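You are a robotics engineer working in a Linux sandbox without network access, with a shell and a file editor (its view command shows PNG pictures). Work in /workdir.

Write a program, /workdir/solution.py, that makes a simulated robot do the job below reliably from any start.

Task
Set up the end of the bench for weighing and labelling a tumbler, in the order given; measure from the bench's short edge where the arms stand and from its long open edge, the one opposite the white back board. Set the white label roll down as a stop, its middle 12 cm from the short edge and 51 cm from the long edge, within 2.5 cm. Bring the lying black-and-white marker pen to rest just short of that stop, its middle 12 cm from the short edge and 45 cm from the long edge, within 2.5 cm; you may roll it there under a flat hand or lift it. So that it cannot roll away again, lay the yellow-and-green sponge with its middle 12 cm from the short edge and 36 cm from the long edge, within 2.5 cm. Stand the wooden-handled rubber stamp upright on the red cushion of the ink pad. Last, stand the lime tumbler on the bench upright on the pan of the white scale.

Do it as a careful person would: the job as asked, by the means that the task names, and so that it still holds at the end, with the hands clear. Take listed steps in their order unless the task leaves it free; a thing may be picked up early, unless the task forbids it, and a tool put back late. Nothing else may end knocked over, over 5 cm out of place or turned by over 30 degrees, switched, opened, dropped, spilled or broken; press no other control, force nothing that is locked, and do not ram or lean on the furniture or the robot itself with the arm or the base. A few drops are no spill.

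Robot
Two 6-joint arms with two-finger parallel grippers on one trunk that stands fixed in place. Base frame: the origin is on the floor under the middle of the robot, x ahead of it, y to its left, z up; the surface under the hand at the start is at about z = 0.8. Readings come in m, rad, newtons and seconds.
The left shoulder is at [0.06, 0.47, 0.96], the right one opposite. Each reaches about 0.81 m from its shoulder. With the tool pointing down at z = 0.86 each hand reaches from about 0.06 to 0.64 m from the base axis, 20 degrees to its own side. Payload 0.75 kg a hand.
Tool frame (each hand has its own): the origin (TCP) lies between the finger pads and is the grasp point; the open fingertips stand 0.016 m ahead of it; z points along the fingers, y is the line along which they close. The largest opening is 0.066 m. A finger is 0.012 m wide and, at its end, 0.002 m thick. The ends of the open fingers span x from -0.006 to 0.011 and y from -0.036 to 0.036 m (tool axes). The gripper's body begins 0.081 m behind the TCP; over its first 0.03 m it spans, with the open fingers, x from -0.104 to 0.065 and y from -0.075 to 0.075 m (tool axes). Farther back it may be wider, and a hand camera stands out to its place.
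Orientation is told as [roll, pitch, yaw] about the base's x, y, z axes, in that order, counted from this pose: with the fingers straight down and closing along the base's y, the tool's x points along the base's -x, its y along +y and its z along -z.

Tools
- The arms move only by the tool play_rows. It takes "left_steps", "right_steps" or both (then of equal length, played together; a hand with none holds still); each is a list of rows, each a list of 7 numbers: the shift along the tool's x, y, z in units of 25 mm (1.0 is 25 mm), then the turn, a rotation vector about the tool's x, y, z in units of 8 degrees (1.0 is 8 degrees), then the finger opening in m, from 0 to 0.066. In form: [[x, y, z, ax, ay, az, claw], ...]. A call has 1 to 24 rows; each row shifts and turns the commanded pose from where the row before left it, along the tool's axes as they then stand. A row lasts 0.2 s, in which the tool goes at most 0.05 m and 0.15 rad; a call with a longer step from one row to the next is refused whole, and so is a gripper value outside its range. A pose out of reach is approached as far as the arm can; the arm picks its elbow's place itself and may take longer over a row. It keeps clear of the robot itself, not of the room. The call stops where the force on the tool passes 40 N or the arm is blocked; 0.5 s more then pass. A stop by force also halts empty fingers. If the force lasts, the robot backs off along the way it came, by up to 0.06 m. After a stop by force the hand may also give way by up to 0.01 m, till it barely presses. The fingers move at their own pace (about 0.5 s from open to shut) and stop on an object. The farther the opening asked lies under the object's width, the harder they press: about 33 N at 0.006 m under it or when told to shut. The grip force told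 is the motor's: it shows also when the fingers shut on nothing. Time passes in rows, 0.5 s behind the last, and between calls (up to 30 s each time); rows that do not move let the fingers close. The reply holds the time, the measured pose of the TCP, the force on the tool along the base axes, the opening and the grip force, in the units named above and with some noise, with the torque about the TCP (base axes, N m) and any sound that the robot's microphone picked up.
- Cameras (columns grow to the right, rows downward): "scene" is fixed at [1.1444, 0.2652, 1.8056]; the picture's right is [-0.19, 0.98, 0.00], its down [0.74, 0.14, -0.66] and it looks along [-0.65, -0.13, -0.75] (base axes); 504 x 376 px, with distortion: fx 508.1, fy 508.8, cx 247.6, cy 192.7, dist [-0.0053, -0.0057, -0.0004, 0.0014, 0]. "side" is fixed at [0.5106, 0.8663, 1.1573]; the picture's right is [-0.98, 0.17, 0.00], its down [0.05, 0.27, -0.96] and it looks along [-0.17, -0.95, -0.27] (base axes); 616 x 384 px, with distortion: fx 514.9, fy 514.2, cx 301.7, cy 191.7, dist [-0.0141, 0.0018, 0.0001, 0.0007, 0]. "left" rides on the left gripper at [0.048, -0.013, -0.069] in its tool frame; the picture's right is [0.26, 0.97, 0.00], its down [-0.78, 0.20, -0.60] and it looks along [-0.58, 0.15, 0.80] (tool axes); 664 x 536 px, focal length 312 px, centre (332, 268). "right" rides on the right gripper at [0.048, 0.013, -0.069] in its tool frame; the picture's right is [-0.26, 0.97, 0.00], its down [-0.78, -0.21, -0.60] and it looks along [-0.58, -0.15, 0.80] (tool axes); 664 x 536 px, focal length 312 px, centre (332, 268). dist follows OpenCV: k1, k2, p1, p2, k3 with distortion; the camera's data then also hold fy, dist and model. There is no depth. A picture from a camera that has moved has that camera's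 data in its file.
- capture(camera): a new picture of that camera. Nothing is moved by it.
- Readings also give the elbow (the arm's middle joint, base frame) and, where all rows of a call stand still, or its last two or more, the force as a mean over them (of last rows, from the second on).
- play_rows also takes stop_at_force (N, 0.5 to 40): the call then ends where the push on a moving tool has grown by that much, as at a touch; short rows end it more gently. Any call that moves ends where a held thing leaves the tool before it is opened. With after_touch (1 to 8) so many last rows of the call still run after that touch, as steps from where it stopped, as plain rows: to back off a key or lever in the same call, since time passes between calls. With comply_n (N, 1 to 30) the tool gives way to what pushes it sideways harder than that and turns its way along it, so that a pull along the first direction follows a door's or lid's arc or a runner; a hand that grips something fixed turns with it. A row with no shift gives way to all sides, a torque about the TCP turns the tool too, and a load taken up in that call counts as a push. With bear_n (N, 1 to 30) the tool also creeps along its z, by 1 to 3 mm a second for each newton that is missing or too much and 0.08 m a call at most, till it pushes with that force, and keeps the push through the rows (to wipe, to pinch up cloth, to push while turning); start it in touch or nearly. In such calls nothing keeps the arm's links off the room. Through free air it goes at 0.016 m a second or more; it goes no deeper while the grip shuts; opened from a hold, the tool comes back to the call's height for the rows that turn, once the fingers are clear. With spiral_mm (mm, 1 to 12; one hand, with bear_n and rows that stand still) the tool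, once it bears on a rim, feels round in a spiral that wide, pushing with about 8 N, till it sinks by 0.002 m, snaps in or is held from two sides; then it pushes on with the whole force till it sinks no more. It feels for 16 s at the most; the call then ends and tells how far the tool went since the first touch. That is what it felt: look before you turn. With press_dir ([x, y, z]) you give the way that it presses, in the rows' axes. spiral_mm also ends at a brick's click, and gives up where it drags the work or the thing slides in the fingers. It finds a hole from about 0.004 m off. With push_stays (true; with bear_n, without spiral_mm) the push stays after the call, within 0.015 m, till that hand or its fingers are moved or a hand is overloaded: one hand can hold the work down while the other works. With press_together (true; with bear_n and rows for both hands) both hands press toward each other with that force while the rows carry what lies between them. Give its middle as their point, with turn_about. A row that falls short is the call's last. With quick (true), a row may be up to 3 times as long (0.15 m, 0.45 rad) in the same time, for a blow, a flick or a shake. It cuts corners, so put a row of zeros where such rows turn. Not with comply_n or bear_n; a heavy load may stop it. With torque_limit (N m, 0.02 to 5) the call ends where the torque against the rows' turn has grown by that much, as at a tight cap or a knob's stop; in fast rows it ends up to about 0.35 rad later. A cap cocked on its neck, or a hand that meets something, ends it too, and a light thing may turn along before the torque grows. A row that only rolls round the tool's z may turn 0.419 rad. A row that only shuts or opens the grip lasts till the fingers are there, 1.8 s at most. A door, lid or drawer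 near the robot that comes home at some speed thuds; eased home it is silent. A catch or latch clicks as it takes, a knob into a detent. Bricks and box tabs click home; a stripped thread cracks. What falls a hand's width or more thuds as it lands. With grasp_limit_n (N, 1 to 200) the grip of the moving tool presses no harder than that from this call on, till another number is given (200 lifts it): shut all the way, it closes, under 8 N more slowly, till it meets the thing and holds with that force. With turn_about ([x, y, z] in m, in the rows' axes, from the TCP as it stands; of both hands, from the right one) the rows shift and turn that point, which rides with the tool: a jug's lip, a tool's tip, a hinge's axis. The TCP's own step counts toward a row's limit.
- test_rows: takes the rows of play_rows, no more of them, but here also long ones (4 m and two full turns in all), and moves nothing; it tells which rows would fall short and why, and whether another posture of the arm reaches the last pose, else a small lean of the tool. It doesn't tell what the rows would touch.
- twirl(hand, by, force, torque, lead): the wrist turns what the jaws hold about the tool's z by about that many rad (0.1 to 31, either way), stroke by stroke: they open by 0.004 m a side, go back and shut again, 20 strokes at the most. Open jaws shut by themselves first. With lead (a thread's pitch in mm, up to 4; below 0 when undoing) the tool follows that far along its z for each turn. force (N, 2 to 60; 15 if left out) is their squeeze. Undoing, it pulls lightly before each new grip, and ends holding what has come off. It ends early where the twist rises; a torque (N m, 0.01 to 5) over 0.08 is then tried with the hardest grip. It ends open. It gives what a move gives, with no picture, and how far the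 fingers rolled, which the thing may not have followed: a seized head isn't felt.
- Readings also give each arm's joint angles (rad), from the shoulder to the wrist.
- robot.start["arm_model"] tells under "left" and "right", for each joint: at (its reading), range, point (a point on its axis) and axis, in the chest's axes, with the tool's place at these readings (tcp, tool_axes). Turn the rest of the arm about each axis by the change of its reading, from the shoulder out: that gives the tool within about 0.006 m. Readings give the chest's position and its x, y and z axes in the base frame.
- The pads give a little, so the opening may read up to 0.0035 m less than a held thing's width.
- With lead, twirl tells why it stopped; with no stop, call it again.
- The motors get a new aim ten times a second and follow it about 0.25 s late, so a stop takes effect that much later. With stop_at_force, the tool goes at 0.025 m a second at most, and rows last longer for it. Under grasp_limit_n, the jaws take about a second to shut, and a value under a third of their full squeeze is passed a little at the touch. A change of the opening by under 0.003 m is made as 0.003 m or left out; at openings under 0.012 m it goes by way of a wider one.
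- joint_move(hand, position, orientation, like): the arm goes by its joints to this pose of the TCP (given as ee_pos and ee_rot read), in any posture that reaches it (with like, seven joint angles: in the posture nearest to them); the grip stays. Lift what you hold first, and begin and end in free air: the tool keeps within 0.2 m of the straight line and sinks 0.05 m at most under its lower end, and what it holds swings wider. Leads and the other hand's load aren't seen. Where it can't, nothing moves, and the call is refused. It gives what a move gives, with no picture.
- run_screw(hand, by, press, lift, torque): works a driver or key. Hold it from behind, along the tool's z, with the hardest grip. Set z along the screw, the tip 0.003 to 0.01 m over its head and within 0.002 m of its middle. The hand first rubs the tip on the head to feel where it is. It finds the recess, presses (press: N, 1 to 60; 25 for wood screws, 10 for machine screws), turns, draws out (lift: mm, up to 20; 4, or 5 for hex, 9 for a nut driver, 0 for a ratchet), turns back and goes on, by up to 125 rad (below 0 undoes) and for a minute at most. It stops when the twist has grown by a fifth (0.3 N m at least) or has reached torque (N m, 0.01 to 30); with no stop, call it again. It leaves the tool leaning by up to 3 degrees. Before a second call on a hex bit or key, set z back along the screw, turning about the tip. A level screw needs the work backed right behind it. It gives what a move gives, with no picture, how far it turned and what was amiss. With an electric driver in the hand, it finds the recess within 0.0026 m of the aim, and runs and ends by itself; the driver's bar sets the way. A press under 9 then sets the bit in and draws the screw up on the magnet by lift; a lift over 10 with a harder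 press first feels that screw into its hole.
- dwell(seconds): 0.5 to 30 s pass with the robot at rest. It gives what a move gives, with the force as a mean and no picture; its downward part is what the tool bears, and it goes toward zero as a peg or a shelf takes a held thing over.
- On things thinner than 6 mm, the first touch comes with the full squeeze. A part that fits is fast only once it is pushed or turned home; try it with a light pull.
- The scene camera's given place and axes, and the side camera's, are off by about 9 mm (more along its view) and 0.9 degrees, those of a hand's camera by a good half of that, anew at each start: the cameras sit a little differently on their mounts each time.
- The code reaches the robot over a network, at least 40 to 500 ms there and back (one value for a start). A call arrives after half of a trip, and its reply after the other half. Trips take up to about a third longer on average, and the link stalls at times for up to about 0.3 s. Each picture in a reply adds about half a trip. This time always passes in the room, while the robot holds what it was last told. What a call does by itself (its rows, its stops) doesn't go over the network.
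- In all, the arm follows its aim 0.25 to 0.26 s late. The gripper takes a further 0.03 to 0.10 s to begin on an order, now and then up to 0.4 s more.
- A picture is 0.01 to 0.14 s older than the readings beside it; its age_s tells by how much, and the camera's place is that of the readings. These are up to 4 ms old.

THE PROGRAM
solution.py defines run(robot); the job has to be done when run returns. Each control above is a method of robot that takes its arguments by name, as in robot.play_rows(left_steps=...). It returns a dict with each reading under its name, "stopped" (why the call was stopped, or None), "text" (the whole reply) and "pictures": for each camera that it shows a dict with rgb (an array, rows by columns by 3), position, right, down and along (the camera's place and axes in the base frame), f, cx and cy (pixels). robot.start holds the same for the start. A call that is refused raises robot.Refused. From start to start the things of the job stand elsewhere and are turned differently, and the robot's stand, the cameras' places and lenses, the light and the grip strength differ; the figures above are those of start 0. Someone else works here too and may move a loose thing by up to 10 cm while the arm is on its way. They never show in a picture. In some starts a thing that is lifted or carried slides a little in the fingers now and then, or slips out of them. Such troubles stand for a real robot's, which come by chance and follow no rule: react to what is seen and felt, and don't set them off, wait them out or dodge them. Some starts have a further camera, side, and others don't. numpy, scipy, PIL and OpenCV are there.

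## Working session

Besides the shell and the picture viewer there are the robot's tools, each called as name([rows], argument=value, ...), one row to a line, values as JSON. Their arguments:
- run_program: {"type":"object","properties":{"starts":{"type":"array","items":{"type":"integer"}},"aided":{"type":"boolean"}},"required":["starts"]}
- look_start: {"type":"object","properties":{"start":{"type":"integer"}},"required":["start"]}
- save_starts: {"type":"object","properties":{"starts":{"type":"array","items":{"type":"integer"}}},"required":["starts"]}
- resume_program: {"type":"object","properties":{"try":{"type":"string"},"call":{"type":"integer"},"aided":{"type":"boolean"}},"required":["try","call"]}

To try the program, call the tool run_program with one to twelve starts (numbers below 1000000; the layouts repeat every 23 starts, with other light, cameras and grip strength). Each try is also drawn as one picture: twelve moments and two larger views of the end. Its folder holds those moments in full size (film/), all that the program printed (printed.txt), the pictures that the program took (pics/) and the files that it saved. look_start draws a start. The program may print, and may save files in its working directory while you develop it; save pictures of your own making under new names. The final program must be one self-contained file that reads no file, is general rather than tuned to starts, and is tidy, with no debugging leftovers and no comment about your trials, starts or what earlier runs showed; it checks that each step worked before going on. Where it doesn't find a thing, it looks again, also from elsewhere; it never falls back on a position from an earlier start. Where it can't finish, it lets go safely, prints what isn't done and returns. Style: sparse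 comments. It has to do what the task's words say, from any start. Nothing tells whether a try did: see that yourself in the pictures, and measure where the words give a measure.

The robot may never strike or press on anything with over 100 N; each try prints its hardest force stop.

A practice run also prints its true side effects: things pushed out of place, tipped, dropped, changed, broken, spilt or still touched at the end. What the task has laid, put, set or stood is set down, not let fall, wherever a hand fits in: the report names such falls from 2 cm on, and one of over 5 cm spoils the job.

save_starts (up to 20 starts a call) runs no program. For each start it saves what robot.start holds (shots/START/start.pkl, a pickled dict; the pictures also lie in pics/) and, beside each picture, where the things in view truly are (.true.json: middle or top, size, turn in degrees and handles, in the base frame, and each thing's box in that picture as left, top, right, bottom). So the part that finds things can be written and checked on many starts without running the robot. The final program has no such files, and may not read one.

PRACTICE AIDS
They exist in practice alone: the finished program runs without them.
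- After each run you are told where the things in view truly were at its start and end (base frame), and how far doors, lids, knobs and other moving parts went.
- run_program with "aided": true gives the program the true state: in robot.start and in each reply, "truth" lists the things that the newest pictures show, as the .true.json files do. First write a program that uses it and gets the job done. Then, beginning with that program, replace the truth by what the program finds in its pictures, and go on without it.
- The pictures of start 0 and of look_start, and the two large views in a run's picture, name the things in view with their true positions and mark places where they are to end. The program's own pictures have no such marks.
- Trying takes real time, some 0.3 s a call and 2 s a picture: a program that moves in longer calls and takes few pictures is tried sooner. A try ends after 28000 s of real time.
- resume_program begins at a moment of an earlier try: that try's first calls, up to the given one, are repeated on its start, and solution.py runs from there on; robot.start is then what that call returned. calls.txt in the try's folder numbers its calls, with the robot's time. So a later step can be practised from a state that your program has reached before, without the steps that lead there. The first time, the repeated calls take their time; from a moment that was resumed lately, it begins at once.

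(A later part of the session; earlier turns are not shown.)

run_program(starts=[117,124,125,126,127,128,129,130,131,132,133,134], aided=true)

```text
start 117: the program ran to its end; ended at 27 s after 16 calls; force stops 4, the hardest at 40 N; side effects: none; picture: runs/036_start117/film.png
truly, at the start (base frame, m): label roll middle [0.305, -0.409, 0.822], turned 64.0 degrees; marker pen middle [0.301, -0.127, 0.809], turned 0.0 degrees; sponge middle [0.457, 0.06, 0.816]; rubber stamp middle [0.507, -0.362, 0.839], turned 84.0 degrees; ink pad top [0.597, -0.386, 0.814], turned -79.0 degrees; lime travel tumbler middle [0.52, -0.164, 0.897], turned -175.0 degrees; kitchen scale pan top [0.677, -0.148, 0.818], turned 180.0 degrees; tumbler lid middle [0.52, -0.164, 0.985], turned -175.0 degrees; kitchen scale tare button middle [0.622, -0.044, 0.819], slid to -0.0 (shut 0.0, open 0.002); ink pad middle [0.633, -0.379, 0.808], turned -79.0 degrees
truly, at the end (base frame, m): label roll middle [0.305, -0.409, 0.822], turned 64.0 degrees; marker pen middle [0.301, -0.127, 0.809], turned 0.0 degrees; sponge middle [0.457, 0.06, 0.816]; rubber stamp middle [0.507, -0.362, 0.839], turned 84.0 degrees; ink pad top [0.597, -0.386, 0.814], turned -79.0 degrees; lime travel tumbler middle [0.52, -0.164, 0.897], turned -175.0 degrees; kitchen scale pan top [0.677, -0.148, 0.818], turned 180.0 degrees; tumbler lid middle [0.52, -0.164, 0.985], turned -175.0 degrees; kitchen scale tare button middle [0.622, -0.044, 0.819], slid to -0.0 (shut 0.0, open 0.002)
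truly, parts that move: kitchen scale tare button slides from 0 (shut) to 2 (open) mm: -0 at the start, -0 to -0 on the way, -0 at the end
  4 DRAW_IN left
  7 DRAW_IN left
 10 DRAW_IN left
Stopped: a pose is out of reach
 13 DRAW_IN left
Not done: set the label roll down as a stop; bring the pen to rest short of it; lay the sponge before the pen; stand the stamp on the ink pad's cushion; stand the tumbler on the scale
calls 16 pictures 4 cpu 7

start 124: the program ran to its end; ended at 274 s after 152 calls; force stops 0; side effects: none; picture: runs/036_start124/film.png
truly, at the start (base frame, m): label roll middle [0.352, -0.347, 0.822], turned 118.0 degrees; marker pen middle [0.32, -0.026, 0.809], turned 0.0 degrees; sponge middle [0.352, 0.114, 0.816]; rubber stamp middle [0.38, -0.238, 0.839], turned -171.0 degrees; ink pad top [0.597, -0.298, 0.814], turned -46.0 degrees; lime travel tumbler middle [0.492, -0.043, 0.897], turned 81.0 degrees; kitchen scale pan top [0.633, -0.048, 0.818], turned -180.0 degrees; tumbler lid middle [0.492, -0.043, 0.985], turned 82.0 degrees; kitchen scale tare button middle [0.578, 0.056, 0.819], slid to -0.0 (shut 0.0, open 0.002); kitchen scale middle [0.633, -0.03, 0.809], turned -180.0 degrees
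truly, at the end (base frame, m): label roll middle [0.353, -0.163, 0.822], turned 138.0 degrees; bench top top [0.95, -0.14, 0.8], turned -90.0 degrees; marker pen middle [0.353, -0.097, 0.809], turned 1.0 degrees; sponge middle [0.349, -0.011, 0.816]; rubber stamp middle [0.601, -0.299, 0.853], turned 134.0 degrees; ink pad top [0.597, -0.298, 0.814], turned -46.0 degrees; lime travel tumbler middle [0.62, -0.065, 0.915], turned 102.0 degrees; kitchen scale pan top [0.633, -0.048, 0.818], turned -180.0 degrees
truly, parts that move: kitchen scale tare button slides from 0 (shut) to 2 (open) mm: -0 at the start, -0 to -0 on the way, -0 at the end; top drawer unit drawer slides from 0 (shut) to 455 (open) mm: 0 at the start, 0 to 0 on the way, 0 at the end; right counter flask box lid turns from 0 (shut) to 170 (open) degrees: -0 at the start, -0 to -0 on the way, -0 at the end
All five things are in place.
calls 152 pictures 59 cpu 39

start 125: the program ran to its end; ended at 270 s after 154 calls; force stops 0; side effects: none; picture: runs/036_start125/film.png
truly, at the start (base frame, m): label roll middle [0.376, -0.411, 0.822], turned -46.0 degrees; bench top top [0.95, -0.24, 0.8], turned -90.0 degrees; marker pen middle [0.412, -0.061, 0.809], turned 0.0 degrees; sponge middle [0.574, 0.062, 0.816]; rubber stamp middle [0.462, -0.336, 0.839], turned 75.0 degrees; ink pad top [0.606, -0.328, 0.814], turned -151.0 degrees; lime travel tumbler middle [0.507, -0.173, 0.897], turned -92.0 degrees; kitchen scale pan top [0.652, -0.148, 0.818], turned 180.0 degrees; tumbler lid middle [0.507, -0.173, 0.985], turned -92.0 degrees; kitchen scale tare button middle [0.597, -0.044, 0.819], slid to -0.0 (shut 0.0, open 0.002); kitchen scale middle [0.652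, -0.13, 0.809], turned 180.0 degrees; ink pad middle [0.624, -0.359, 0.808], turned -151.0 degrees
truly, at the end (base frame, m): label roll middle [0.346, -0.258, 0.822], turned -46.0 degrees; bench top top [0.95, -0.24, 0.8], turned -90.0 degrees; marker pen middle [0.352, -0.195, 0.809], turned 0.0 degrees; sponge middle [0.349, -0.107, 0.816]; rubber stamp middle [0.609, -0.327, 0.853], turned 30.0 degrees; ink pad top [0.606, -0.328, 0.814], turned -151.0 degrees; lime travel tumbler middle [0.654, -0.148, 0.915], turned -111.0 degrees; kitchen scale pan top [0.652, -0.148, 0.818], turned 180.0 degrees
truly, parts that move: kitchen scale tare button slides from 0 (shut) to 2 (open) mm: -0 at the start, -0 to -0 on the way, -0 at the end; top drawer unit drawer slides from 0 (shut) to 455 (open) mm: 0 at the start, 0 to 0 on the way, 0 at the end; right counter flask box lid turns from 0 (shut) to 170 (open) degrees: -0 at the start, -0 to -0 on the way, -0 at the end
All five things are in place.
calls 154 pictures 59 cpu 40

start 126: the program ran to its end; ended at 378 s after 190 calls; force stops 0; side effects: none; picture: runs/036_start126/film.png
truly, at the start (base frame, m): label roll middle [0.409, -0.224, 0.822], turned 80.0 degrees; bench top top [0.95, -0.14, 0.8], turned -90.0 degrees; marker pen middle [0.428, 0.021, 0.809], turned 0.0 degrees; sponge middle [0.531, 0.263, 0.816]; rubber stamp middle [0.474, -0.129, 0.839], turned 83.0 degrees; ink pad top [0.681, -0.268, 0.814], turned 99.0 degrees; lime travel tumbler middle [0.492, -0.042, 0.897], turned -38.0 degrees; kitchen scale pan top [0.647, -0.048, 0.818], turned -180.0 degrees; tumbler lid middle [0.492, -0.042, 0.985], turned -38.0 degrees; ink pad middle [0.645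, -0.274, 0.808], turned 99.0 degrees; kitchen scale tare button middle [0.592, 0.056, 0.819], slid to -0.0 (shut 0.0, open 0.002); kitchen scale middle [0.647, -0.03, 0.809], turned -180.0 degrees
truly, at the end (base frame, m): label roll middle [0.349, -0.158, 0.822], turned 82.0 degrees; bench top top [0.95, -0.14, 0.8], turned -90.0 degrees; marker pen middle [0.353, -0.099, 0.809], turned -14.0 degrees; sponge middle [0.349, -0.007, 0.816]; rubber stamp middle [0.687, -0.266, 0.853], turned 88.0 degrees; ink pad top [0.681, -0.268, 0.814], turned 99.0 degrees; lime travel tumbler middle [0.632, -0.063, 0.915], turned -18.0 degrees; kitchen scale pan top [0.647, -0.048, 0.818], turned -180.0 degrees
truly, parts that move: kitchen scale tare button slides from 0 (shut) to 2 (open) mm: -0 at the start, -0 to -0 on the way, -0 at the end; top drawer unit drawer slides from 0 (shut) to 455 (open) mm: 0 at the start, 0 to 0 on the way, 0 at the end; right counter flask box lid turns from 0 (shut) to 170 (open) degrees: -0 at the start, -0 to -0 on the way, -0 at the end
 14 FIND ['stamp'] right
 44 MISHAP the pen is not where it was
 48 FIND ['pen'] left
111 MISHAP the stamp is not where it was
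115 FIND ['stamp'] right
120 MISHAP the stamp is not where it was
124 FIND ['stamp'] right
129 MISHAP something has moved
All five things are in place.
calls 190 pictures 87 cpu 66

start 127: the program ran to its end; ended at 310 s after 145 calls; force stops 0; side effects: none; picture: runs/036_start127/film.png
truly, at the start (base frame, m): label roll middle [0.452, -0.3, 0.822], turned -169.0 degrees; marker pen middle [0.413, 0.084, 0.809], turned 0.0 degrees; sponge middle [0.5, 0.274, 0.816]; rubber stamp middle [0.525, -0.101, 0.839], turned 176.0 degrees; ink pad top [0.564, -0.308, 0.814], turned -63.0 degrees; lime travel tumbler middle [0.517, 0.025, 0.897], turned 5.0 degrees; kitchen scale pan top [0.659, -0.048, 0.818], turned 180.0 degrees; tumbler lid middle [0.517, 0.025, 0.985], turned 5.0 degrees; kitchen scale tare button middle [0.604, 0.056, 0.819], slid to -0.0 (shut 0.0, open 0.002); ink pad middle [0.596, -0.291, 0.808], turned -63.0 degrees
truly, at the end (base frame, m): label roll middle [0.353, -0.154, 0.822], turned 175.0 degrees; marker pen middle [0.353, -0.1, 0.809], turned -14.0 degrees; sponge middle [0.356, -0.01, 0.816]; rubber stamp middle [0.568, -0.307, 0.853], turned 117.0 degrees; ink pad top [0.564, -0.308, 0.814], turned -63.0 degrees; lime travel tumbler middle [0.647, -0.062, 0.915], turned 3.0 degrees; kitchen scale pan top [0.659, -0.048, 0.818], turned 180.0 degrees
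truly, parts that move: kitchen scale tare button slides from 0 (shut) to 2 (open) mm: -0 at the start, -0 to -0 on the way, -0 at the end; top drawer unit drawer slides from 0 (shut) to 455 (open) mm: 0 at the start, 0 to 0 on the way, 0 at the end; right counter flask box lid turns from 0 (shut) to 170 (open) degrees: -0 at the start, -0 to -0 on the way, -0 at the end
All five things are in place.
calls 145 pictures 59 cpu 41

start 128: the program ran to its end; ended at 330 s after 172 calls; force stops 0; side effects: none; picture: runs/036_start128/film.png
truly, at the start (base frame, m): label roll middle [0.424, -0.326, 0.822], turned 44.0 degrees; marker pen middle [0.308, 0.0, 0.809], turned 0.0 degrees; sponge middle [0.572, 0.212, 0.816]; rubber stamp middle [0.481, -0.228, 0.839], turned -99.0 degrees; ink pad top [0.669, -0.302, 0.814], turned -22.0 degrees; lime travel tumbler middle [0.476, -0.115, 0.897], turned 154.0 degrees; kitchen scale pan top [0.661, -0.048, 0.818], turned -180.0 degrees; tumbler lid middle [0.476, -0.115, 0.985], turned 154.0 degrees; kitchen scale tare button middle [0.606, 0.056, 0.819], slid to -0.0 (shut 0.0, open 0.002); kitchen scale middle [0.661, -0.03, 0.809], turned -180.0 degrees; ink pad middle [0.683, -0.268, 0.808], turned -22.0 degrees
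truly, at the end (base frame, m): label roll middle [0.348, -0.154, 0.822], turned 45.0 degrees; marker pen middle [0.354, -0.09, 0.809], turned 0.0 degrees; sponge middle [0.349, -0.008, 0.816]; rubber stamp middle [0.673, -0.305, 0.853], turned 163.0 degrees; ink pad top [0.669, -0.302, 0.814], turned -22.0 degrees; lime travel tumbler middle [0.646, -0.063, 0.915], turned 172.0 degrees; kitchen scale pan top [0.661, -0.048, 0.818], turned -180.0 degrees
truly, parts that move: kitchen scale tare button slides from 0 (shut) to 2 (open) mm: -0 at the start, -0 to -0 on the way, -0 at the end; top drawer unit drawer slides from 0 (shut) to 455 (open) mm: 0 at the start, 0 to 0 on the way, 0 at the end; right counter flask box lid turns from 0 (shut) to 170 (open) degrees: -0 at the start, -0 to -0 on the way, -0 at the end
128   REFUGE True [0.0, 0.0, 0.0, -0.3, -0.7, -0.0]
All five things are in place.
calls 172 pictures 67 cpu 47

start 129: the program ran to its end; ended at 270 s after 148 calls; force stops 0; side effects: none; picture: runs/036_start129/film.png
truly, at the start (base frame, m): label roll middle [0.396, -0.11, 0.822], turned 42.0 degrees; marker pen middle [0.411, -0.037, 0.809], turned 0.0 degrees; sponge middle [0.445, 0.208, 0.816]; rubber stamp middle [0.448, -0.256, 0.839], turned 82.0 degrees; ink pad top [0.622, -0.213, 0.814], turned -162.0 degrees; lime travel tumbler middle [0.498, -0.096, 0.897], turned 167.0 degrees; kitchen scale pan top [0.646, -0.048, 0.818], turned 180.0 degrees; tumbler lid middle [0.498, -0.096, 0.985], turned 167.0 degrees; kitchen scale tare button middle [0.591, 0.056, 0.819], slid to -0.0 (shut 0.0, open 0.002); kitchen scale middle [0.646, -0.03, 0.809], turned 180.0 degrees; ink pad middle [0.634, -0.247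, 0.808], turned -162.0 degrees
truly, at the end (base frame, m): label roll middle [0.354, -0.15, 0.822], turned 42.0 degrees; marker pen middle [0.354, -0.087, 0.809], turned -1.0 degrees; sponge middle [0.35, -0.003, 0.816]; rubber stamp middle [0.626, -0.211, 0.853], turned -164.0 degrees; ink pad top [0.622, -0.213, 0.814], turned -162.0 degrees; lime travel tumbler middle [0.625, -0.047, 0.915], turned -174.0 degrees; kitchen scale pan top [0.646, -0.048, 0.818], turned 180.0 degrees
truly, parts that move: kitchen scale tare button slides from 0 (shut) to 2 (open) mm: -0 at the start, -0 to -0 on the way, -0 at the end; top drawer unit drawer slides from 0 (shut) to 455 (open) mm: 0 at the start, 0 to 0 on the way, 0 at the end; right counter flask box lid turns from 0 (shut) to 170 (open) degrees: -0 at the start, -0 to -0 on the way, -0 at the end
All five things are in place.
calls 148 pictures 57 cpu 41

start 130: the program ran to its end; ended at 309 s after 158 calls; force stops 0; side effects: none; picture: runs/036_start130/film.png
truly, at the start (base frame, m): label roll middle [0.297, -0.159, 0.822], turned -171.0 degrees; marker pen middle [0.35, 0.241, 0.809], turned 0.0 degrees; sponge middle [0.361, 0.344, 0.816]; rubber stamp middle [0.44, 0.049, 0.839], turned -4.0 degrees; ink pad top [0.633, -0.063, 0.814], turned -21.0 degrees; lime travel tumbler middle [0.348, 0.151, 0.897], turned -122.0 degrees; kitchen scale pan top [0.605, 0.163, 0.818], turned 180.0 degrees; tumbler lid middle [0.348, 0.151, 0.985], turned -122.0 degrees; ink pad middle [0.646, -0.029, 0.808], turned -21.0 degrees; kitchen scale tare button middle [0.55, 0.267, 0.819], slid to -0.0 (shut 0.0, open 0.002); kitchen scale middle [0.605, 0.181, 0.809], turned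 180.0 degrees; tumbler lid middle [0.78, -0.089, 0.985], turned 180.0 degrees
truly, at the end (base frame, m): label roll middle [0.351, -0.106, 0.822], turned -171.0 degrees; marker pen middle [0.352, -0.051, 0.809], turned 0.0 degrees; sponge middle [0.342, 0.038, 0.816]; rubber stamp middle [0.638, -0.062, 0.853], turned -10.0 degrees; ink pad top [0.633, -0.063, 0.814], turned -21.0 degrees; lime travel tumbler middle [0.606, 0.164, 0.915], turned -122.0 degrees; kitchen scale pan top [0.605, 0.163, 0.818], turned 180.0 degrees; tumbler lid middle [0.606, 0.164, 1.003], turned -122.0 degrees; kitchen scale tare button middle [0.55, 0.267, 0.819], slid to -0.0 (shut 0.0, open 0.002)
truly, parts that move: kitchen scale tare button slides from 0 (shut) to 2 (open) mm: -0 at the start, -0 to -0 on the way, -0 at the end; right counter flask box lid turns from 0 (shut) to 170 (open) degrees: -0 at the start, -0 to -0 on the way, -0 at the end; middle counter flask box lid turns from 0 (shut) to 170 (open) degrees: -0 at the start, -0 to -0 on the way, -0 at the end
All five things are in place.
calls 158 pictures 60 cpu 45

start 131: the program ran to its end; ended at 293 s after 158 calls; force stops 0; side effects: none; picture: runs/036_start131/film.png
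truly, at the start (base frame, m): label roll middle [0.418, -0.2, 0.822], turned -135.0 degrees; marker pen middle [0.365, 0.101, 0.809], turned 0.0 degrees; sponge middle [0.434, 0.207, 0.816]; rubber stamp middle [0.441, -0.284, 0.839], turned -174.0 degrees; ink pad top [0.605, -0.26, 0.814], turned -173.0 degrees; lime travel tumbler middle [0.493, -0.058, 0.897], turned -79.0 degrees; kitchen scale pan top [0.628, -0.048, 0.818], turned -180.0 degrees; tumbler lid middle [0.493, -0.058, 0.985], turned -79.0 degrees; kitchen scale tare button middle [0.573, 0.056, 0.819], slid to -0.0 (shut 0.0, open 0.002); ink pad middle [0.609, -0.295, 0.808], turned -173.0 degrees; kitchen scale middle [0.628, -0.03, 0.809], turned -180.0 degrees; tumbler lid middle [0.803, -0.3, 0.985], turned 180.0 degrees; travel tumbler middle [0.803, -0.3, 0.897], turned 180.0 degrees
truly, at the end (base frame, m): label roll middle [0.35, -0.159, 0.822], turned -152.0 degrees; bench top top [0.95, -0.14, 0.8], turned -90.0 degrees; marker pen middle [0.353, -0.103, 0.809], turned -14.0 degrees; sponge middle [0.35, -0.009, 0.816]; rubber stamp middle [0.609, -0.259, 0.853], turned -172.0 degrees; ink pad top [0.605, -0.26, 0.814], turned -173.0 degrees; lime travel tumbler middle [0.632, -0.045, 0.915], turned -59.0 degrees; kitchen scale pan top [0.628, -0.048, 0.818], turned 180.0 degrees
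truly, parts that move: kitchen scale tare button slides from 0 (shut) to 2 (open) mm: -0 at the start, -0 to -0 on the way, -0 at the end; top drawer unit drawer slides from 0 (shut) to 455 (open) mm: 0 at the start, 0 to 0 on the way, 0 at the end; right counter flask box lid turns from 0 (shut) to 170 (open) degrees: -0 at the start, -0 to -0 on the way, -0 at the end
 17 MISHAP something has moved
All five things are in place.
calls 158 pictures 62 cpu 42

start 132: the program ran to its end; ended at 294 s after 154 calls; force stops 0; side effects: none; picture: runs/036_start132/film.png
truly, at the start (base frame, m): label roll middle [0.386, -0.399, 0.822], turned -23.0 degrees; bench top top [0.95, -0.24, 0.8], turned -90.0 degrees; marker pen middle [0.391, -0.11, 0.809], turned 0.0 degrees; sponge middle [0.509, 0.079, 0.816]; rubber stamp middle [0.482, -0.326, 0.839], turned -1.0 degrees; ink pad top [0.744, -0.402, 0.814], turned 24.0 degrees; lime travel tumbler middle [0.549, -0.177, 0.897], turned -69.0 degrees; kitchen scale pan top [0.686, -0.148, 0.818], turned -180.0 degrees; tumbler lid middle [0.549, -0.177, 0.985], turned -69.0 degrees; kitchen scale tare button middle [0.631, -0.044, 0.819], slid to -0.0 (shut 0.0, open 0.002)
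truly, at the end (base frame, m): label roll middle [0.353, -0.261, 0.822], turned -22.0 degrees; bench top top [0.95, -0.24, 0.8], turned -90.0 degrees; marker pen middle [0.351, -0.198, 0.809], turned 1.0 degrees; sponge middle [0.349, -0.111, 0.816]; rubber stamp middle [0.747, -0.405, 0.853], turned 24.0 degrees; ink pad top [0.744, -0.402, 0.814], turned 24.0 degrees; lime travel tumbler middle [0.685, -0.149, 0.915], turned -49.0 degrees; kitchen scale pan top [0.686, -0.148, 0.818], turned -180.0 degrees
truly, parts that move: kitchen scale tare button slides from 0 (shut) to 2 (open) mm: -0 at the start, -0 to -0 on the way, -0 at the end; top drawer unit drawer slides from 0 (shut) to 455 (open) mm: 0 at the start, 0 to 0 on the way, 0 at the end; right counter flask box lid turns from 0 (shut) to 170 (open) degrees: -0 at the start, -0 to -0 on the way, -0 at the end
All five things are in place.
calls 154 pictures 59 cpu 42

start 133: the program ran to its end; ended at 314 s after 158 calls; force stops 0; side effects: none; picture: runs/036_start133/film.png
truly, at the start (base frame, m): label roll middle [0.466, -0.399, 0.822], turned 115.0 degrees; marker pen middle [0.497, 0.021, 0.809], turned 0.0 degrees; sponge middle [0.497, 0.153, 0.816]; rubber stamp middle [0.488, -0.298, 0.839], turned -179.0 degrees; ink pad top [0.651, -0.287, 0.814], turned -78.0 degrees; lime travel tumbler middle [0.513, -0.126, 0.897], turned -147.0 degrees; kitchen scale pan top [0.676, -0.098, 0.818], turned -180.0 degrees; tumbler lid middle [0.513, -0.126, 0.985], turned -147.0 degrees; kitchen scale tare button middle [0.621, 0.006, 0.819], slid to -0.0 (shut 0.0, open 0.002); kitchen scale middle [0.676, -0.08, 0.809], turned -180.0 degrees
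truly, at the end (base frame, m): label roll middle [0.355, -0.208, 0.822], turned -144.0 degrees; marker pen middle [0.35, -0.15, 0.809], turned -6.0 degrees; sponge middle [0.349, -0.059, 0.816]; rubber stamp middle [0.653, -0.287, 0.853], turned 104.0 degrees; ink pad top [0.651, -0.287, 0.814], turned -78.0 degrees; lime travel tumbler middle [0.66, -0.113, 0.915], turned -127.0 degrees; kitchen scale pan top [0.676, -0.098, 0.818], turned 180.0 degrees
truly, parts that move: kitchen scale tare button slides from 0 (shut) to 2 (open) mm: -0 at the start, -0 to -0 on the way, -0 at the end; right counter flask box lid turns from 0 (shut) to 170 (open) degrees: -0 at the start, -0 to -0 on the way, -0 at the end; top drawer unit drawer slides from 0 (shut) to 455 (open) mm: 0 at the start, 0 to 0 on the way, 0 at the end
 15 MISHAP something has moved
All five things are in place.
calls 158 pictures 64 cpu 45

start 134: the program ran to its end; ended at 319 s after 152 calls; force stops 0; side effects: none; picture: runs/036_start134/film.png
truly, at the start (base frame, m): label roll middle [0.347, -0.288, 0.822], turned -71.0 degrees; marker pen middle [0.488, 0.051, 0.809], turned 0.0 degrees; sponge middle [0.488, 0.179, 0.816]; rubber stamp middle [0.516, -0.211, 0.839], turned -89.0 degrees; ink pad top [0.631, -0.332, 0.814], turned 106.0 degrees; lime travel tumbler middle [0.523, -0.087, 0.897], turned 0.0 degrees; kitchen scale pan top [0.655, -0.098, 0.818], turned -180.0 degrees; tumbler lid middle [0.523, -0.087, 0.985], turned 0.0 degrees; ink pad middle [0.596, -0.342, 0.808], turned 106.0 degrees; kitchen scale tare button middle [0.6, 0.006, 0.819], slid to -0.0 (shut 0.0, open 0.002); kitchen scale middle [0.655, -0.08, 0.809], turned -180.0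 degrees
truly, at the end (base frame, m): label roll middle [0.352, -0.203, 0.822], turned -71.0 degrees; marker pen middle [0.352, -0.148, 0.809], turned -13.0 degrees; sponge middle [0.351, -0.056, 0.816]; rubber stamp middle [0.635, -0.331, 0.853], turned -83.0 degrees; ink pad top [0.631, -0.332, 0.814], turned 106.0 degrees; lime travel tumbler middle [0.658, -0.098, 0.915], turned 19.0 degrees; kitchen scale pan top [0.655, -0.098, 0.818], turned 180.0 degrees
truly, parts that move: kitchen scale tare button slides from 0 (shut) to 2 (open) mm: -0 at the start, -0 to -0 on the way, -0 at the end; top drawer unit drawer slides from 0 (shut) to 455 (open) mm: 0 at the start, 0 to 0 on the way, 0 at the end; right counter flask box lid turns from 0 (shut) to 170 (open) degrees: -0 at the start, -0 to -0 on the way, -0 at the end
All five things are in place.
calls 152 pictures 58 cpu 42
```

```bash
cd /workdir && ls && wc -l src/*.py && cat runs/036_start117/notes.txt | head -80; cat runs/036_start117/printed.txt; cat runs/036_start117/calls.txt | head -60
```

```text
dev
pics
runs
shots
solution.py
src
start0
  107 src/a_geo.py
   96 src/b_shapes.py
  190 src/c_view.py
  522 src/d_world.py
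  172 src/e_plan.py
  127 src/f_arm.py
  261 src/g_job.py
  318 src/h_job.py
 1793 total
  0   look scene RO1.4 PE1.1 SP1.3 ST1.4 PA1.4 TU1.4 SC1.3
  0   look side pe1.0 sp0.8 pa1.3 tu1.3 sc1.3
  0   look left pe1.1 sp1.3 sc1.1  [-11, -12, 4] [-1.4, -4.3, 1.1]
  0   look right ro1.3 st1.1 pa1.4  [-7, -1, 4] [0.3, 1.9, 1.7]
  1     move 0.03 miss [0.5, -1.9, 1.1, 0.7, -0.0, -0.0]
  2   look right ro1.4 st1.3 pa1.4 pe0.6  [-5, -5, 2] [-0.6, 1.6, 1.9]
  3     move 0.03 miss [-2.6, 0.9, 0.7, -0.3, -0.4, 0.3]
  4   look right ro1.4 pe1.2 sp1.4 st1.4 pa1.4 tu1.4 sc1.2  [-4, -1, 4] [-0.3, 2.6, 1.9]
  4 DRAW_IN left
  6   STOPPED a pose is out of reach 0.0661 0.2
  7   look left pe1.1 sp1.4 sc1.3  [-11, -11, 2] [-1.3, -4.3, 1.5]
  7 DRAW_IN left
  9   STOPPED a pose is out of reach 0.0661 0.0
 10   look left pe1.1 sp1.4 sc1.3  [-11, -11, 2] [-1.2, -4.3, 1.5]
 10 DRAW_IN left
 12   STOPPED a pose is out of reach 0.0661 0.1
 13   STOPPED a pose is out of reach 0.0661 0.1
 13 DRAW_IN left
 15   STOPPED a pose is out of reach 0.0661 0.1
 16   STOPPED a pose is out of reach 0.0661 0.0
  4 DRAW_IN left
  7 DRAW_IN left
 10 DRAW_IN left
Stopped: a pose is out of reach
 13 DRAW_IN left
Not done: set the label roll down as a stop; bring the pen to rest short of it; lay the sponge before the pen; stand the stamp on the ink pad's cushion; stand the tumbler on the scale
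calls 16 pictures 4 cpu 7
1 6.1 s play_rows
2 6.3 s capture
3 11.4 s play_rows
4 11.6 s capture
5 13.9 s joint_move
6 15.2 s play_rows
7 15.4 s capture
8 17.3 s joint_move
9 18.7 s play_rows
10 18.8 s capture
11 20.8 s joint_move
12 22.2 s play_rows
13 23.3 s play_rows
14 24.8 s joint_move
15 26.2 s play_rows
16 27.3 s play_rows
```

```bash
cd /workdir && cat src/f_arm.py src/g_job.py
```

```text
# ---------------------------------------------------------------- moving

class Mishap(Exception):
    pass


class Slip(Mishap):
    pass


def big_joints(hand, pose):
    """The angles of the three big joints, how each moves the tool, and how far friction and weight hold each back."""
    base, (elbow, wrist) = shoulder(hand), posture(hand, pose.p, pose.R)[:2]
    flat = (wrist - base) * [1, 1, 0] / norm((wrist - base)[:2])
    upper, fore = (np.arctan2(v[2], v @ flat) for v in (elbow - base, wrist - elbow))
    lever = (pose([0, 0, -0.1]) - base) @ flat - 0.45
    angles = np.array([np.arctan2(flat[1], flat[0]), upper, upper - fore])
    return angles, joint_twists(hand, pose)[:3], rad([0.07, 0.95 + 1.7 * lever, 0.32]), rad([0, 3 * lever, 0])


class Arm:
    def __init__(self, job, hand):
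        self.job, self.world, self.hand = job, job.world, hand
        self.aimed, self.claw, self.lean = self.read(), OPEN, np.zeros(3)

    def read(self):
        return tool_pose(self.job.reading, self.hand)

    def pose(self):
        return self.world.tool(self.hand, self.read())

    def stance(self):
        return stance_of(self.pose(), self.hand)

    def opening(self):
        return self.job.reading[self.hand + "_opening"]

    def squeeze(self):
        return self.job.reading[self.hand + "_gripper_force"]

    def laden(self):
        return self.squeeze() > 1.5 and self.opening() > 0.004

    def play(self, aims, rest=3):
        """Sends the commanded pose through these poses. Returns False if a load's shifting stopped it on the way."""
        robot, rows, aimed = self.job.robot, [], self.aimed
        for aim in list(aims) + [aims[-1] if len(aims) else aimed] * rest:
            start, whole = aimed, aimed.to(aim)
            count = int(max(norm(whole[:3]) / 0.048, norm(whole[3:]) / 0.145)) + 1
            for k in range(1, count + 1):
                before, aimed = aimed, start.nudged(whole * k / count)
                step = before.inv() * aimed
                rows.append(([*map(float, step.p / 0.025), *map(float, rotvec(step.R) / rad(8)), self.claw], aimed))
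        for k in range(0, len(rows), 24):
            steps, aims = zip(*rows[k:k + 24])
            try:
                self.job.reading = robot.play_rows(**{self.hand + "_steps": list(steps)})
            except robot.Refused as refusal:
                raise Mishap(f"a move was refused: {refusal}") from None
            self.aimed = aims[-1]
            stopped = self.job.reading["stopped"] or ("out of reach" in self.job.reading["text"] and "a pose is out of reach")
            if stopped:
                note("  STOPPED", stopped, self.opening(), self.squeeze())
                _, _, band, sag = big_joints(self.hand, self.read())
                self.aimed, self.lean = self.read(), np.clip(-sag / band, -1, 1)
                if "left the tool" not in stopped:
                    raise Mishap(stopped.split(";")[0])
                self.job.reading = robot.dwell(seconds=0.6)
                if self.world.held and not self.laden():
                    raise Slip(f"the {self.world.held} slipped out of the fingers")
                return False
        return True

    def by_joints(self, aim):
        robot, turn = self.job.robot, Rotation.from_matrix(aim.R @ TOOL_DOWN).as_euler("xyz")
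        try:
            self.job.reading = robot.joint_move(hand=self.hand, position=aim.p.tolist(), orientation=turn.tolist(),
                                                like=list(self.job.reading[self.hand + "_joint angles"]))
        except robot.Refused as refusal:
            raise Mishap(f"a move was refused: {refusal}") from None
        self.aimed = self.read() if self.job.reading["stopped"] else aim

    def aims(self, path, speed):
        """The commands that take the true tool along a path of stances, easing in and out and leading the joints' friction."""
        path = np.vstack([self.stance(), path])
        step = np.diff(path, axis=0)
        run = np.r_[0, np.cumsum(np.maximum(norm(step[:, :3]) / speed, np.abs(step[:, 3:]).sum(1) / min(0.13, 6 * speed)) + 1e-9)]
        count = int(np.ceil(run[-1])) + (3 if run[-1] > 2 else 1 if run[-1] > 0.3 else 0)
        pace = np.minimum(np.minimum(np.arange(1, count + 1) / 2, np.arange(count, 0, -1) / 4), 1)
        at = np.cumsum(pace) / pace.sum() * run[-1]
        angles, twists, band, sag = big_joints(self.hand, self.read())
        lag = self.read().to(self.aimed) - (self.lean * band + sag) @ twists
        pose, aims = self.read(), []
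        for q in np.stack([np.interp(at, run, column) for column in path.T], -1):
            error = self.world.error(self.hand, pose)
            pose, before = Pose(q[:3] - error.p, error.R.T @ turned(q)), angles
            angles, twists, band, sag = big_joints(self.hand, pose)
            self.lean = np.clip(self.lean + (angles - before) / rad(0.05), -1, 1)
            aims.append(pose.nudged(lag + (self.lean * band + sag) @ twists))
        return aims

    def move(self, path, speed=0.03, rest=3):
        path = np.atleast_2d(path)
        for _ in range(5):
            if self.play(self.aims(path, speed), rest):
                note("    move", speed, "miss", (self.pose().to(pose_of(path[-1])) * [1000, 1000, 1000, 57, 57, 57]).round(1))
                return
            path = path[min(norm(path[:, :3] - self.stance()[:3]).argmin() + 1, len(path) - 1):]
        raise Mishap("the load does not sit still in the fingers")

    def settle(self, q, tolerance=0.0015, tries=3):
        for _ in range(tries):
            miss = self.pose().to(pose_of(q))
            if norm(miss[:3] * [1, 1, 0.7]) < tolerance and norm(miss[3:]) < 14 * tolerance:
                return
            self.move(q, 0.012)

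    def relax(self):
        """Takes the push off whatever the hand bears on."""
        _, twists, _, sag = big_joints(self.hand, self.read())
        self.lean = np.zeros(3)
        self.play([self.read().nudged(sag @ twists)], 1)

    def grip(self, opening):
        self.claw = float(min(opening, OPEN))
        if not self.play([]):
            self.play([])
# ---------------------------------------------------------------- the job

STEPS = {"roll": "set the label roll down as a stop", "pen": "bring the pen to rest short of it", "sponge": "lay the sponge before the pen",
         "stamp": "stand the stamp on the ink pad's cushion", "tumbler": "stand the tumbler on the scale"}
ORDER = tuple(STEPS)
FROM_SHORT_EDGE = 0.12
FROM_LONG_EDGE = {"roll": 0.51, "pen": 0.45, "sponge": 0.36}
SUPPORT = {"stamp": ("pad", (0, 0, 0.014)), "tumbler": ("scale", (0, -0.018, 0.018))}
PARKS = {"left": np.array([[0.33, 0.42, 1.15, rad(-75), 0, 0], [0.26, 0.52, 1.0, rad(-70), 0, 0]]),
         "right": np.array([[0.3, -0.42, 1.15, rad(75), 0, 0]])}
# Hand, point on the bench and direction of view, for a search of the whole work area.
SWEEP = [("right", 0.62, -0.05, 25), ("right", 0.6, -0.28, 0), ("right", 0.38, -0.28, 0), ("right", 0.42, -0.05, 45),
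         ("left", 0.62, 0.08, -30), ("left", 0.6, 0.28, 0), ("left", 0.38, 0.22, 0), ("left", 0.42, 0.0, -45)]
OTHER = {"left": "right", "right": "left"}


class Hold:
    """How a thing is taken: its width there, the height of the pinch, the openings, and the choices left to the planner."""

    def __init__(self, width, height, wide, pitches, rolls=(0,), along=(0,), square=False, soft=False, leg=np.inf):
        self.width, self.height, self.wide, self.square, self.soft, self.leg = width, height, wide, square, soft, leg
        self.pitches, self.rolls, self.along = rad(pitches), rad(rolls), along
        self.loose, self.shut = min(width + 0.012, OPEN), width - 0.021 if soft else 0.0

    def leaving(self, q):
        return np.array([q, q, *(rocking(q) if self.soft else (backed(q, d) for d in (0.03, 0.06, 0.09)))])

    def holds(self, opening, squeeze):
        return squeeze > 1.5 if self.soft else squeeze > 10 and -0.006 < opening - self.width < 0.003


HOLDS = {"roll": Hold(0.058, 0.025, OPEN, (0, 10, 20, 30, 35, 40, -30, -38), leg=0.1),
         "pen": Hold(0.018, 0.009, 0.036, (0, 12, 24, 34), (0, -8, 8, -16, 16), (0, -0.015, 0.015), square=True),
         "sponge": Hold(0.066, 0.019, OPEN, (0, 10, 20, 30, 38), square=True, soft=True),
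         "stamp": Hold(0.03, 0.0625, 0.056, (0, 12, 24, 36, 48)),
         "tumbler": Hold(0.056, 0.14, OPEN, (30, 40, 50, 58, 66, 74), leg=0.04)}


def tip_path(q, side, *steps):
    """Stances that lead one open fingertip outward and upward from where it is in q, rolled so that it is the lower one."""
    tip = np.array([0.0085, side * OPEN / 2, TIP])
    out, origin = side * turned(q)[..., 1], q[..., :3] + turned(q) @ tip
    path = []
    for aside, above, roll in steps:
        step = q - [0, 0, 0, 0, side * rad(roll), 0]
        step[..., :3] = origin + aside * out + above * UP - turned(step) @ tip
        path.append(step)
    return path


def hooking(q, side):
    """Brings the open fingers round a thing as wide as they are: one goes down beside it and nudges it along, and the
    hand then rolls the other one down."""
    return np.array(tip_path(q, side, (0.005, 0.032, 12), (0.005, 0.021, 12), (-0.003, 0.0145, 12), (-0.005, 0.013, 0), (-0.006, 0, 0)))


def rocking(q, roll=16):
    """Lifts the open fingers off a sponge and rolls them either way, which sheds it from a tip that it has caught on."""
    return [raised(q, 0.035), *tip_path(q, 1, (0, 0.035, roll)), *tip_path(q, -1, (0, 0.035, roll))]


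class Plan:
    """One thing's move: the hand, the thing's pose in it, and where it is set down (from its goal, or aside on the bench)."""

    def __init__(self, name, hand, grip, place, aside, layout):
        self.name, self.hand, self.grip, self.place, self.aside, self.layout = name, hand, grip, place, aside, layout
        self.hold = HOLDS[name]


class Planner:
    def __init__(self, world):
        self.world, self.failed = world, []

    def target(self, name, aside=False):
        bench = self.world.pose["bench"]
        if aside or name not in SUPPORT:
            return Pose(bench([0, 0, 0] if aside else [FROM_SHORT_EDGE, -FROM_LONG_EDGE[name], 0]), rot_z(bench.yaw))
        support, place = SUPPORT[name]
        return Pose(self.world.pose[support](place), rot_z(self.world.pose[support].yaw))

    def goal(self, plan):
        return self.target(plan.name, plan.aside) * plan.place

    def in_place(self, name, tolerance):
        if not set(involved(name)) <= self.world.sure:
            return False
        there = self.target(name).inv() * self.world.pose[name]
        if name == "stamp":
            return (np.abs(there(SKIN[name])[:, :2]) < np.add((0.035, 0.017), tolerance)).all()
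        return norm(there.p[:2]) < tolerance + (0.025 if name == "tumbler" else 0)

    def places(self, name):
        """The offsets and turns with which a thing may be set down at its goal, with their costs."""
        leeway = {"pen": (0, -7, 7, -14, 14), "sponge": (0, -12, 12, -24, 24, -36, 36), "stamp": (0, -10, 10, -20, 20)}.get(name)
        turns = [(rad(a + b), (a / 18) ** 2) for a in leeway for b in (0, 180)] if leeway else [(rad(a), 0) for a in range(0, 360, 20)]
        step = {"tumbler": 0.022, "stamp": 0}.get(name, 0.007)
        offsets = np.vstack([np.zeros(3), disc(step, 0, 8)]) if step else np.zeros((1, 3))
        room = Room(self.world, "left", involved(name))
        for turn, cost in turns:
            for offset in offsets:
                gap = distance(room.prisms, (self.target(name) * Pose(offset, rot_z(turn)))(SKIN[name])).min()
                if gap > 0.003:
                    yield Pose(offset, rot_z(turn)), cost + 0.8 * offset.any() + 4 * shortfall(gap, 0.015)

    def spare_places(self, name):
        """Free places on the bench, away from where the thing is and from the goals, and near the middle of both arms."""
        world, bench = self.world, self.target(name, True)
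        prisms = Room(world, "left").prisms + [p for n in FROM_LONG_EDGE for p in prisms_of(n, self.target(n))]
        spots = grid(np.arange(0.07, 0.4, 0.02), np.arange(-0.64, -0.06, 0.02), 0)
        points = bench(spots)
        gap = distance(prisms, points) - norm(SKIN[name][:, :2]).max()
        costs = 5 * shortfall(gap, 0.13 if name == "tumbler" else 0.07) + 2 * norm(points - world.pose[name].p) + 3 * norm(points - [0.42, 0, TOP])
        for k in [k for k in np.argsort(costs) if gap[k] > 0.012][:36:3]:
            for turn in rad(np.arange(0, 360, 20)):
                yield Pose(spots[k], rot_z(turn)), costs[k]

    def takes(self, name):
        """The stances in which a thing may be taken, with their costs."""
        hold, pose = HOLDS[name], self.world.pose[name]
        yaws = pose.yaw + rad([0, 180] if hold.square else np.arange(0, 360, 15))
        yaw, roll, pitch, along = (a.ravel() for a in np.meshgrid(yaws, hold.rolls, hold.pitches, hold.along))
        q = np.c_[pose(np.c_[along, 0 * along, 0 * along + hold.height]), yaw, roll, pitch]
        R = turned(q)
        q[:, :3] -= R @ PINCH
        tips = np.vstack([finger_cut(side, hold.wide, 0) for side in (-1, 1)])
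        q[:, 2] = np.maximum(q[:, 2], pose.p[2] + 0.0015 - (R[:, 2] @ tips.T).min(1))
        return q, (roll / rad(13)) ** 2 + (along / 0.02) ** 2 + 0.6 * np.abs(pitch - hold.pitches[0]) / rad(30)

    def hook(self, hand, name, q):
        """The cost and the path of the better way to hook a thing. A nudge away from the shoulder is the steadier one."""
        room, options = Room(self.world, hand, (name,)), []
        for side in (-1, 1):
            path = hooking(q, side)
            inward = side * turned(q)[:, 1] @ (q[:3] - shoulder(hand)) > 0
            options.append((room.strain(np.vstack([backed(path[0], 0.05), path]), OPEN).mean() + 0.8 * inward, path))
        return min(options, key=lambda o: o[0])

    def choose(self, name, aside=False):
        """The best way to take a thing and set it down: its cost and its plan (None if there is none)."""
        hold, pose, target = HOLDS[name], self.world.pose[name], self.target(name, aside)
        takes, costs = self.takes(name)
        places = list(self.spare_places(name) if aside else self.places(name))
        if not places:
            return np.inf, None
        goals, goal_cost = [target * place for place, _ in places], np.array([cost for _, cost in places])
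        swing = np.array([goal.yaw - pose.yaw for goal in goals])
        options = []
        for hand in HANDS:
            room = Room(self.world, hand, (name,))
            around = prisms_of(name, pose)
            taking = costs + np.mean([room.strain(backed(takes, d), hold.wide, around=around) for d in (0, 0, 0.03, 0.06, 0.1)], 0) * 2
            if hold.soft:
                taking += [self.hook(hand, name, q)[0] for q in takes]
            for q in (q for h, q in self.failed if h == hand):
                taking += 3 * ((norm(takes[:, :3] - q[:3]) < 0.025) & (np.abs(wrap(takes[:, 3] - q[3])) < rad(25))) * (1 + (np.abs(takes[:, 5] - q[5]) < 0.1))
            good = np.flatnonzero(np.isfinite(taking))
            if not len(good):
                continue
            sets = np.repeat(takes[good, None], len(goals), 1)
            sets[..., :3] = np.einsum("gij,kj->kgi", np.array([rot_z(a) for a in swing]), takes[good, :3] - pose.p) + [g.p for g in goals]
            sets[..., 3] += swing
            sets = unwound(sets, hand)
            spare = room.spare(sets)
            rough = taking[good, None] + goal_cost + 0.35 * np.abs(sets[..., 3] - unwound(takes[good], hand)[:, None, 3])
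            order = np.argsort(np.where(spare > 0, rough + 3 * shortfall(spare, 0.35), np.inf).ravel())[:min((spare > 0).sum(), 2500)]
            k, g = np.unravel_index(order, rough.shape)
            total = rough[k, g] + np.mean([room.strain(q, hold.loose) for q in hold.leaving(sets[k, g])], 0) * 2
            options += [(total[i], hand, good[k[i]], g[i], sets[k[i], g[i]]) for i in np.flatnonzero(np.isfinite(total))]
        best, tried = (np.inf, None), []
        for cost, hand, k, g, q in sorted(options, key=lambda o: o[0]):
            key = np.r_[hand == "left", takes[k, 3] * 2, takes[k, 5] * 8, q[3] * 2, q[:2] * 20]
            if any(np.abs(key - other).max() < 0.9 for other in tried):
                continue
            if cost + 0.5 > best[0] or len(tried) >= (12 if best[1] is None else 4):
                break
            tried.append(key)
            plan = Plan(name, hand, pose_of(takes[k]).inv() * pose, places[g][0], aside, self.world.known())
            _, way = self.carry_route(plan, raised(unwound(takes[k], hand), lift(pose)))
            best = min(best, (cost + way, plan), key=lambda b: b[0])
            note("   option", name, hand, np.degrees(unwound(takes[k], hand)[3:]).round(), np.degrees(q[3]).round(), places[g][0].p, cost, way)
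        return best

    def next_move(self, name):
        """Brings the thing to its goal if there is room; else sets aside what is in the way, or the thing itself."""
        world = self.world
        cost, plan = self.choose(name)
        for other in ORDER[ORDER.index(name) + 1:] if cost > 10 else ():
            if other in world.known():
                world.lost.add(other)
                freer = self.choose(name)[0]
                world.lost.discard(other)
                if freer + 6 < cost:
                    extra, clearing = self.choose(other, True)
                    if freer + extra + 3 < cost:
                        cost, plan = freer + extra + 3, clearing
        return plan or self.choose(name, True)[1]

    def setting(self, plan):
        return stance_of(self.goal(plan) * plan.grip.inv(), plan.hand)

    def taking(self, plan):
        return stance_of(self.world.pose[plan.name] * plan.grip.inv(), plan.hand)

    def carry_route(self, plan, start):
        end = raised(self.setting(plan), lift(self.goal(plan)))
        return Room(self.world, plan.hand, (plan.name,)).route(start, end, plan.hold.width, plan.grip(SKIN[plan.name]))

    def approach(self, plan):
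        """The stances from just clear of the thing to round it."""
        q = self.taking(plan)
        return self.hook(plan.hand, plan.name, q)[1] if plan.hold.soft else np.array([backed(q, standoff(plan)), q])

    def fit(self, plan):
        """The cost of setting the held thing down as planned; inf if there is no room for it or for the hand."""
        q, goal = self.setting(plan), self.goal(plan)
        room = Room(self.world, plan.hand, (plan.name,) if plan.aside else involved(plan.name))
        if distance(room.prisms, goal(SKIN[plan.name])).min() < 0.001 or not self.world.on_bench(goal.p, 0.03):
            return np.inf
        return Room(self.world, plan.hand, (plan.name,)).strain(plan.hold.leaving(q), plan.hold.loose).mean()

    def refuge(self, plan, pose):
        """The plan that sets the held thing down at the nearest place where it can stand, which may be its goal."""
        bench = self.target(plan.name, True)
        offsets = np.vstack([np.zeros(3)] + [disc(r, 0, 12) for r in (0.015, 0.03, 0.05, 0.075, 0.1, 0.13, 0.17)])
        places = [bench.inv() * Pose([*(pose.p + offset)[:2], TOP], upright(pose.R)) for offset in offsets]
        plans = [Plan(plan.name, plan.hand, plan.grip, place, True, plan.layout) for place in places] + [plan]
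        costs = [0.01 * self.fit(p) + norm((self.goal(p).p - pose.p)[:2]) - 0.04 * (not p.aside) for p in plans]
        return plans[int(np.argmin(costs))]

    def outdated(self, plan):
        moves = (plan.layout[name].to(pose) if name in plan.layout else np.ones(6) for name, pose in self.world.known().items())
        return any(norm(move[:2]) > 0.02 or abs(move[5]) > rad(20) for move in moves)


def parking(hand, pictures):
    """The resting stance in which the arm hides least of the bench from the fixed cameras."""
    q, hidden = PARKS[hand], 0
    elbow, wrist = posture(hand, q[:, :3], turned(q))[:2]
    links = np.concatenate([np.linspace(elbow, wrist, 6), np.linspace(wrist, q[:, :3], 5)])
    for camera, weight in (("scene", 1), ("side", 0.4)):
        if camera in pictures:
            rays = np.linspace(pictures[camera]["position"], grid(np.linspace(0.3, 0.7, 5), np.linspace(-0.4, 0.2, 7), TOP), 30)
            hidden += weight * (norm(links[:, :, None, None] - rays).min((0, 2)) < 0.075).mean(1)
    return q[np.argmin(hidden + 0.05 * np.arange(len(q)))]


def involved(name):
    return (name, SUPPORT[name][0]) if name in SUPPORT else (name,)


def lift(pose):
    return max(TOP + 0.028 - pose.p[2], 0.018)


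def standoff(plan):
    """How far back along the fingers their tips are clear of the thing."""
    backs = np.arange(0.02, 0.15, 0.005)
    tips = plan.grip.inv()(np.c_[0 * backs, 0 * backs, TIP - backs])
    return backs[np.argmax(distance(prisms_of(plan.name, Pose()), tips) > 0.011)]
```

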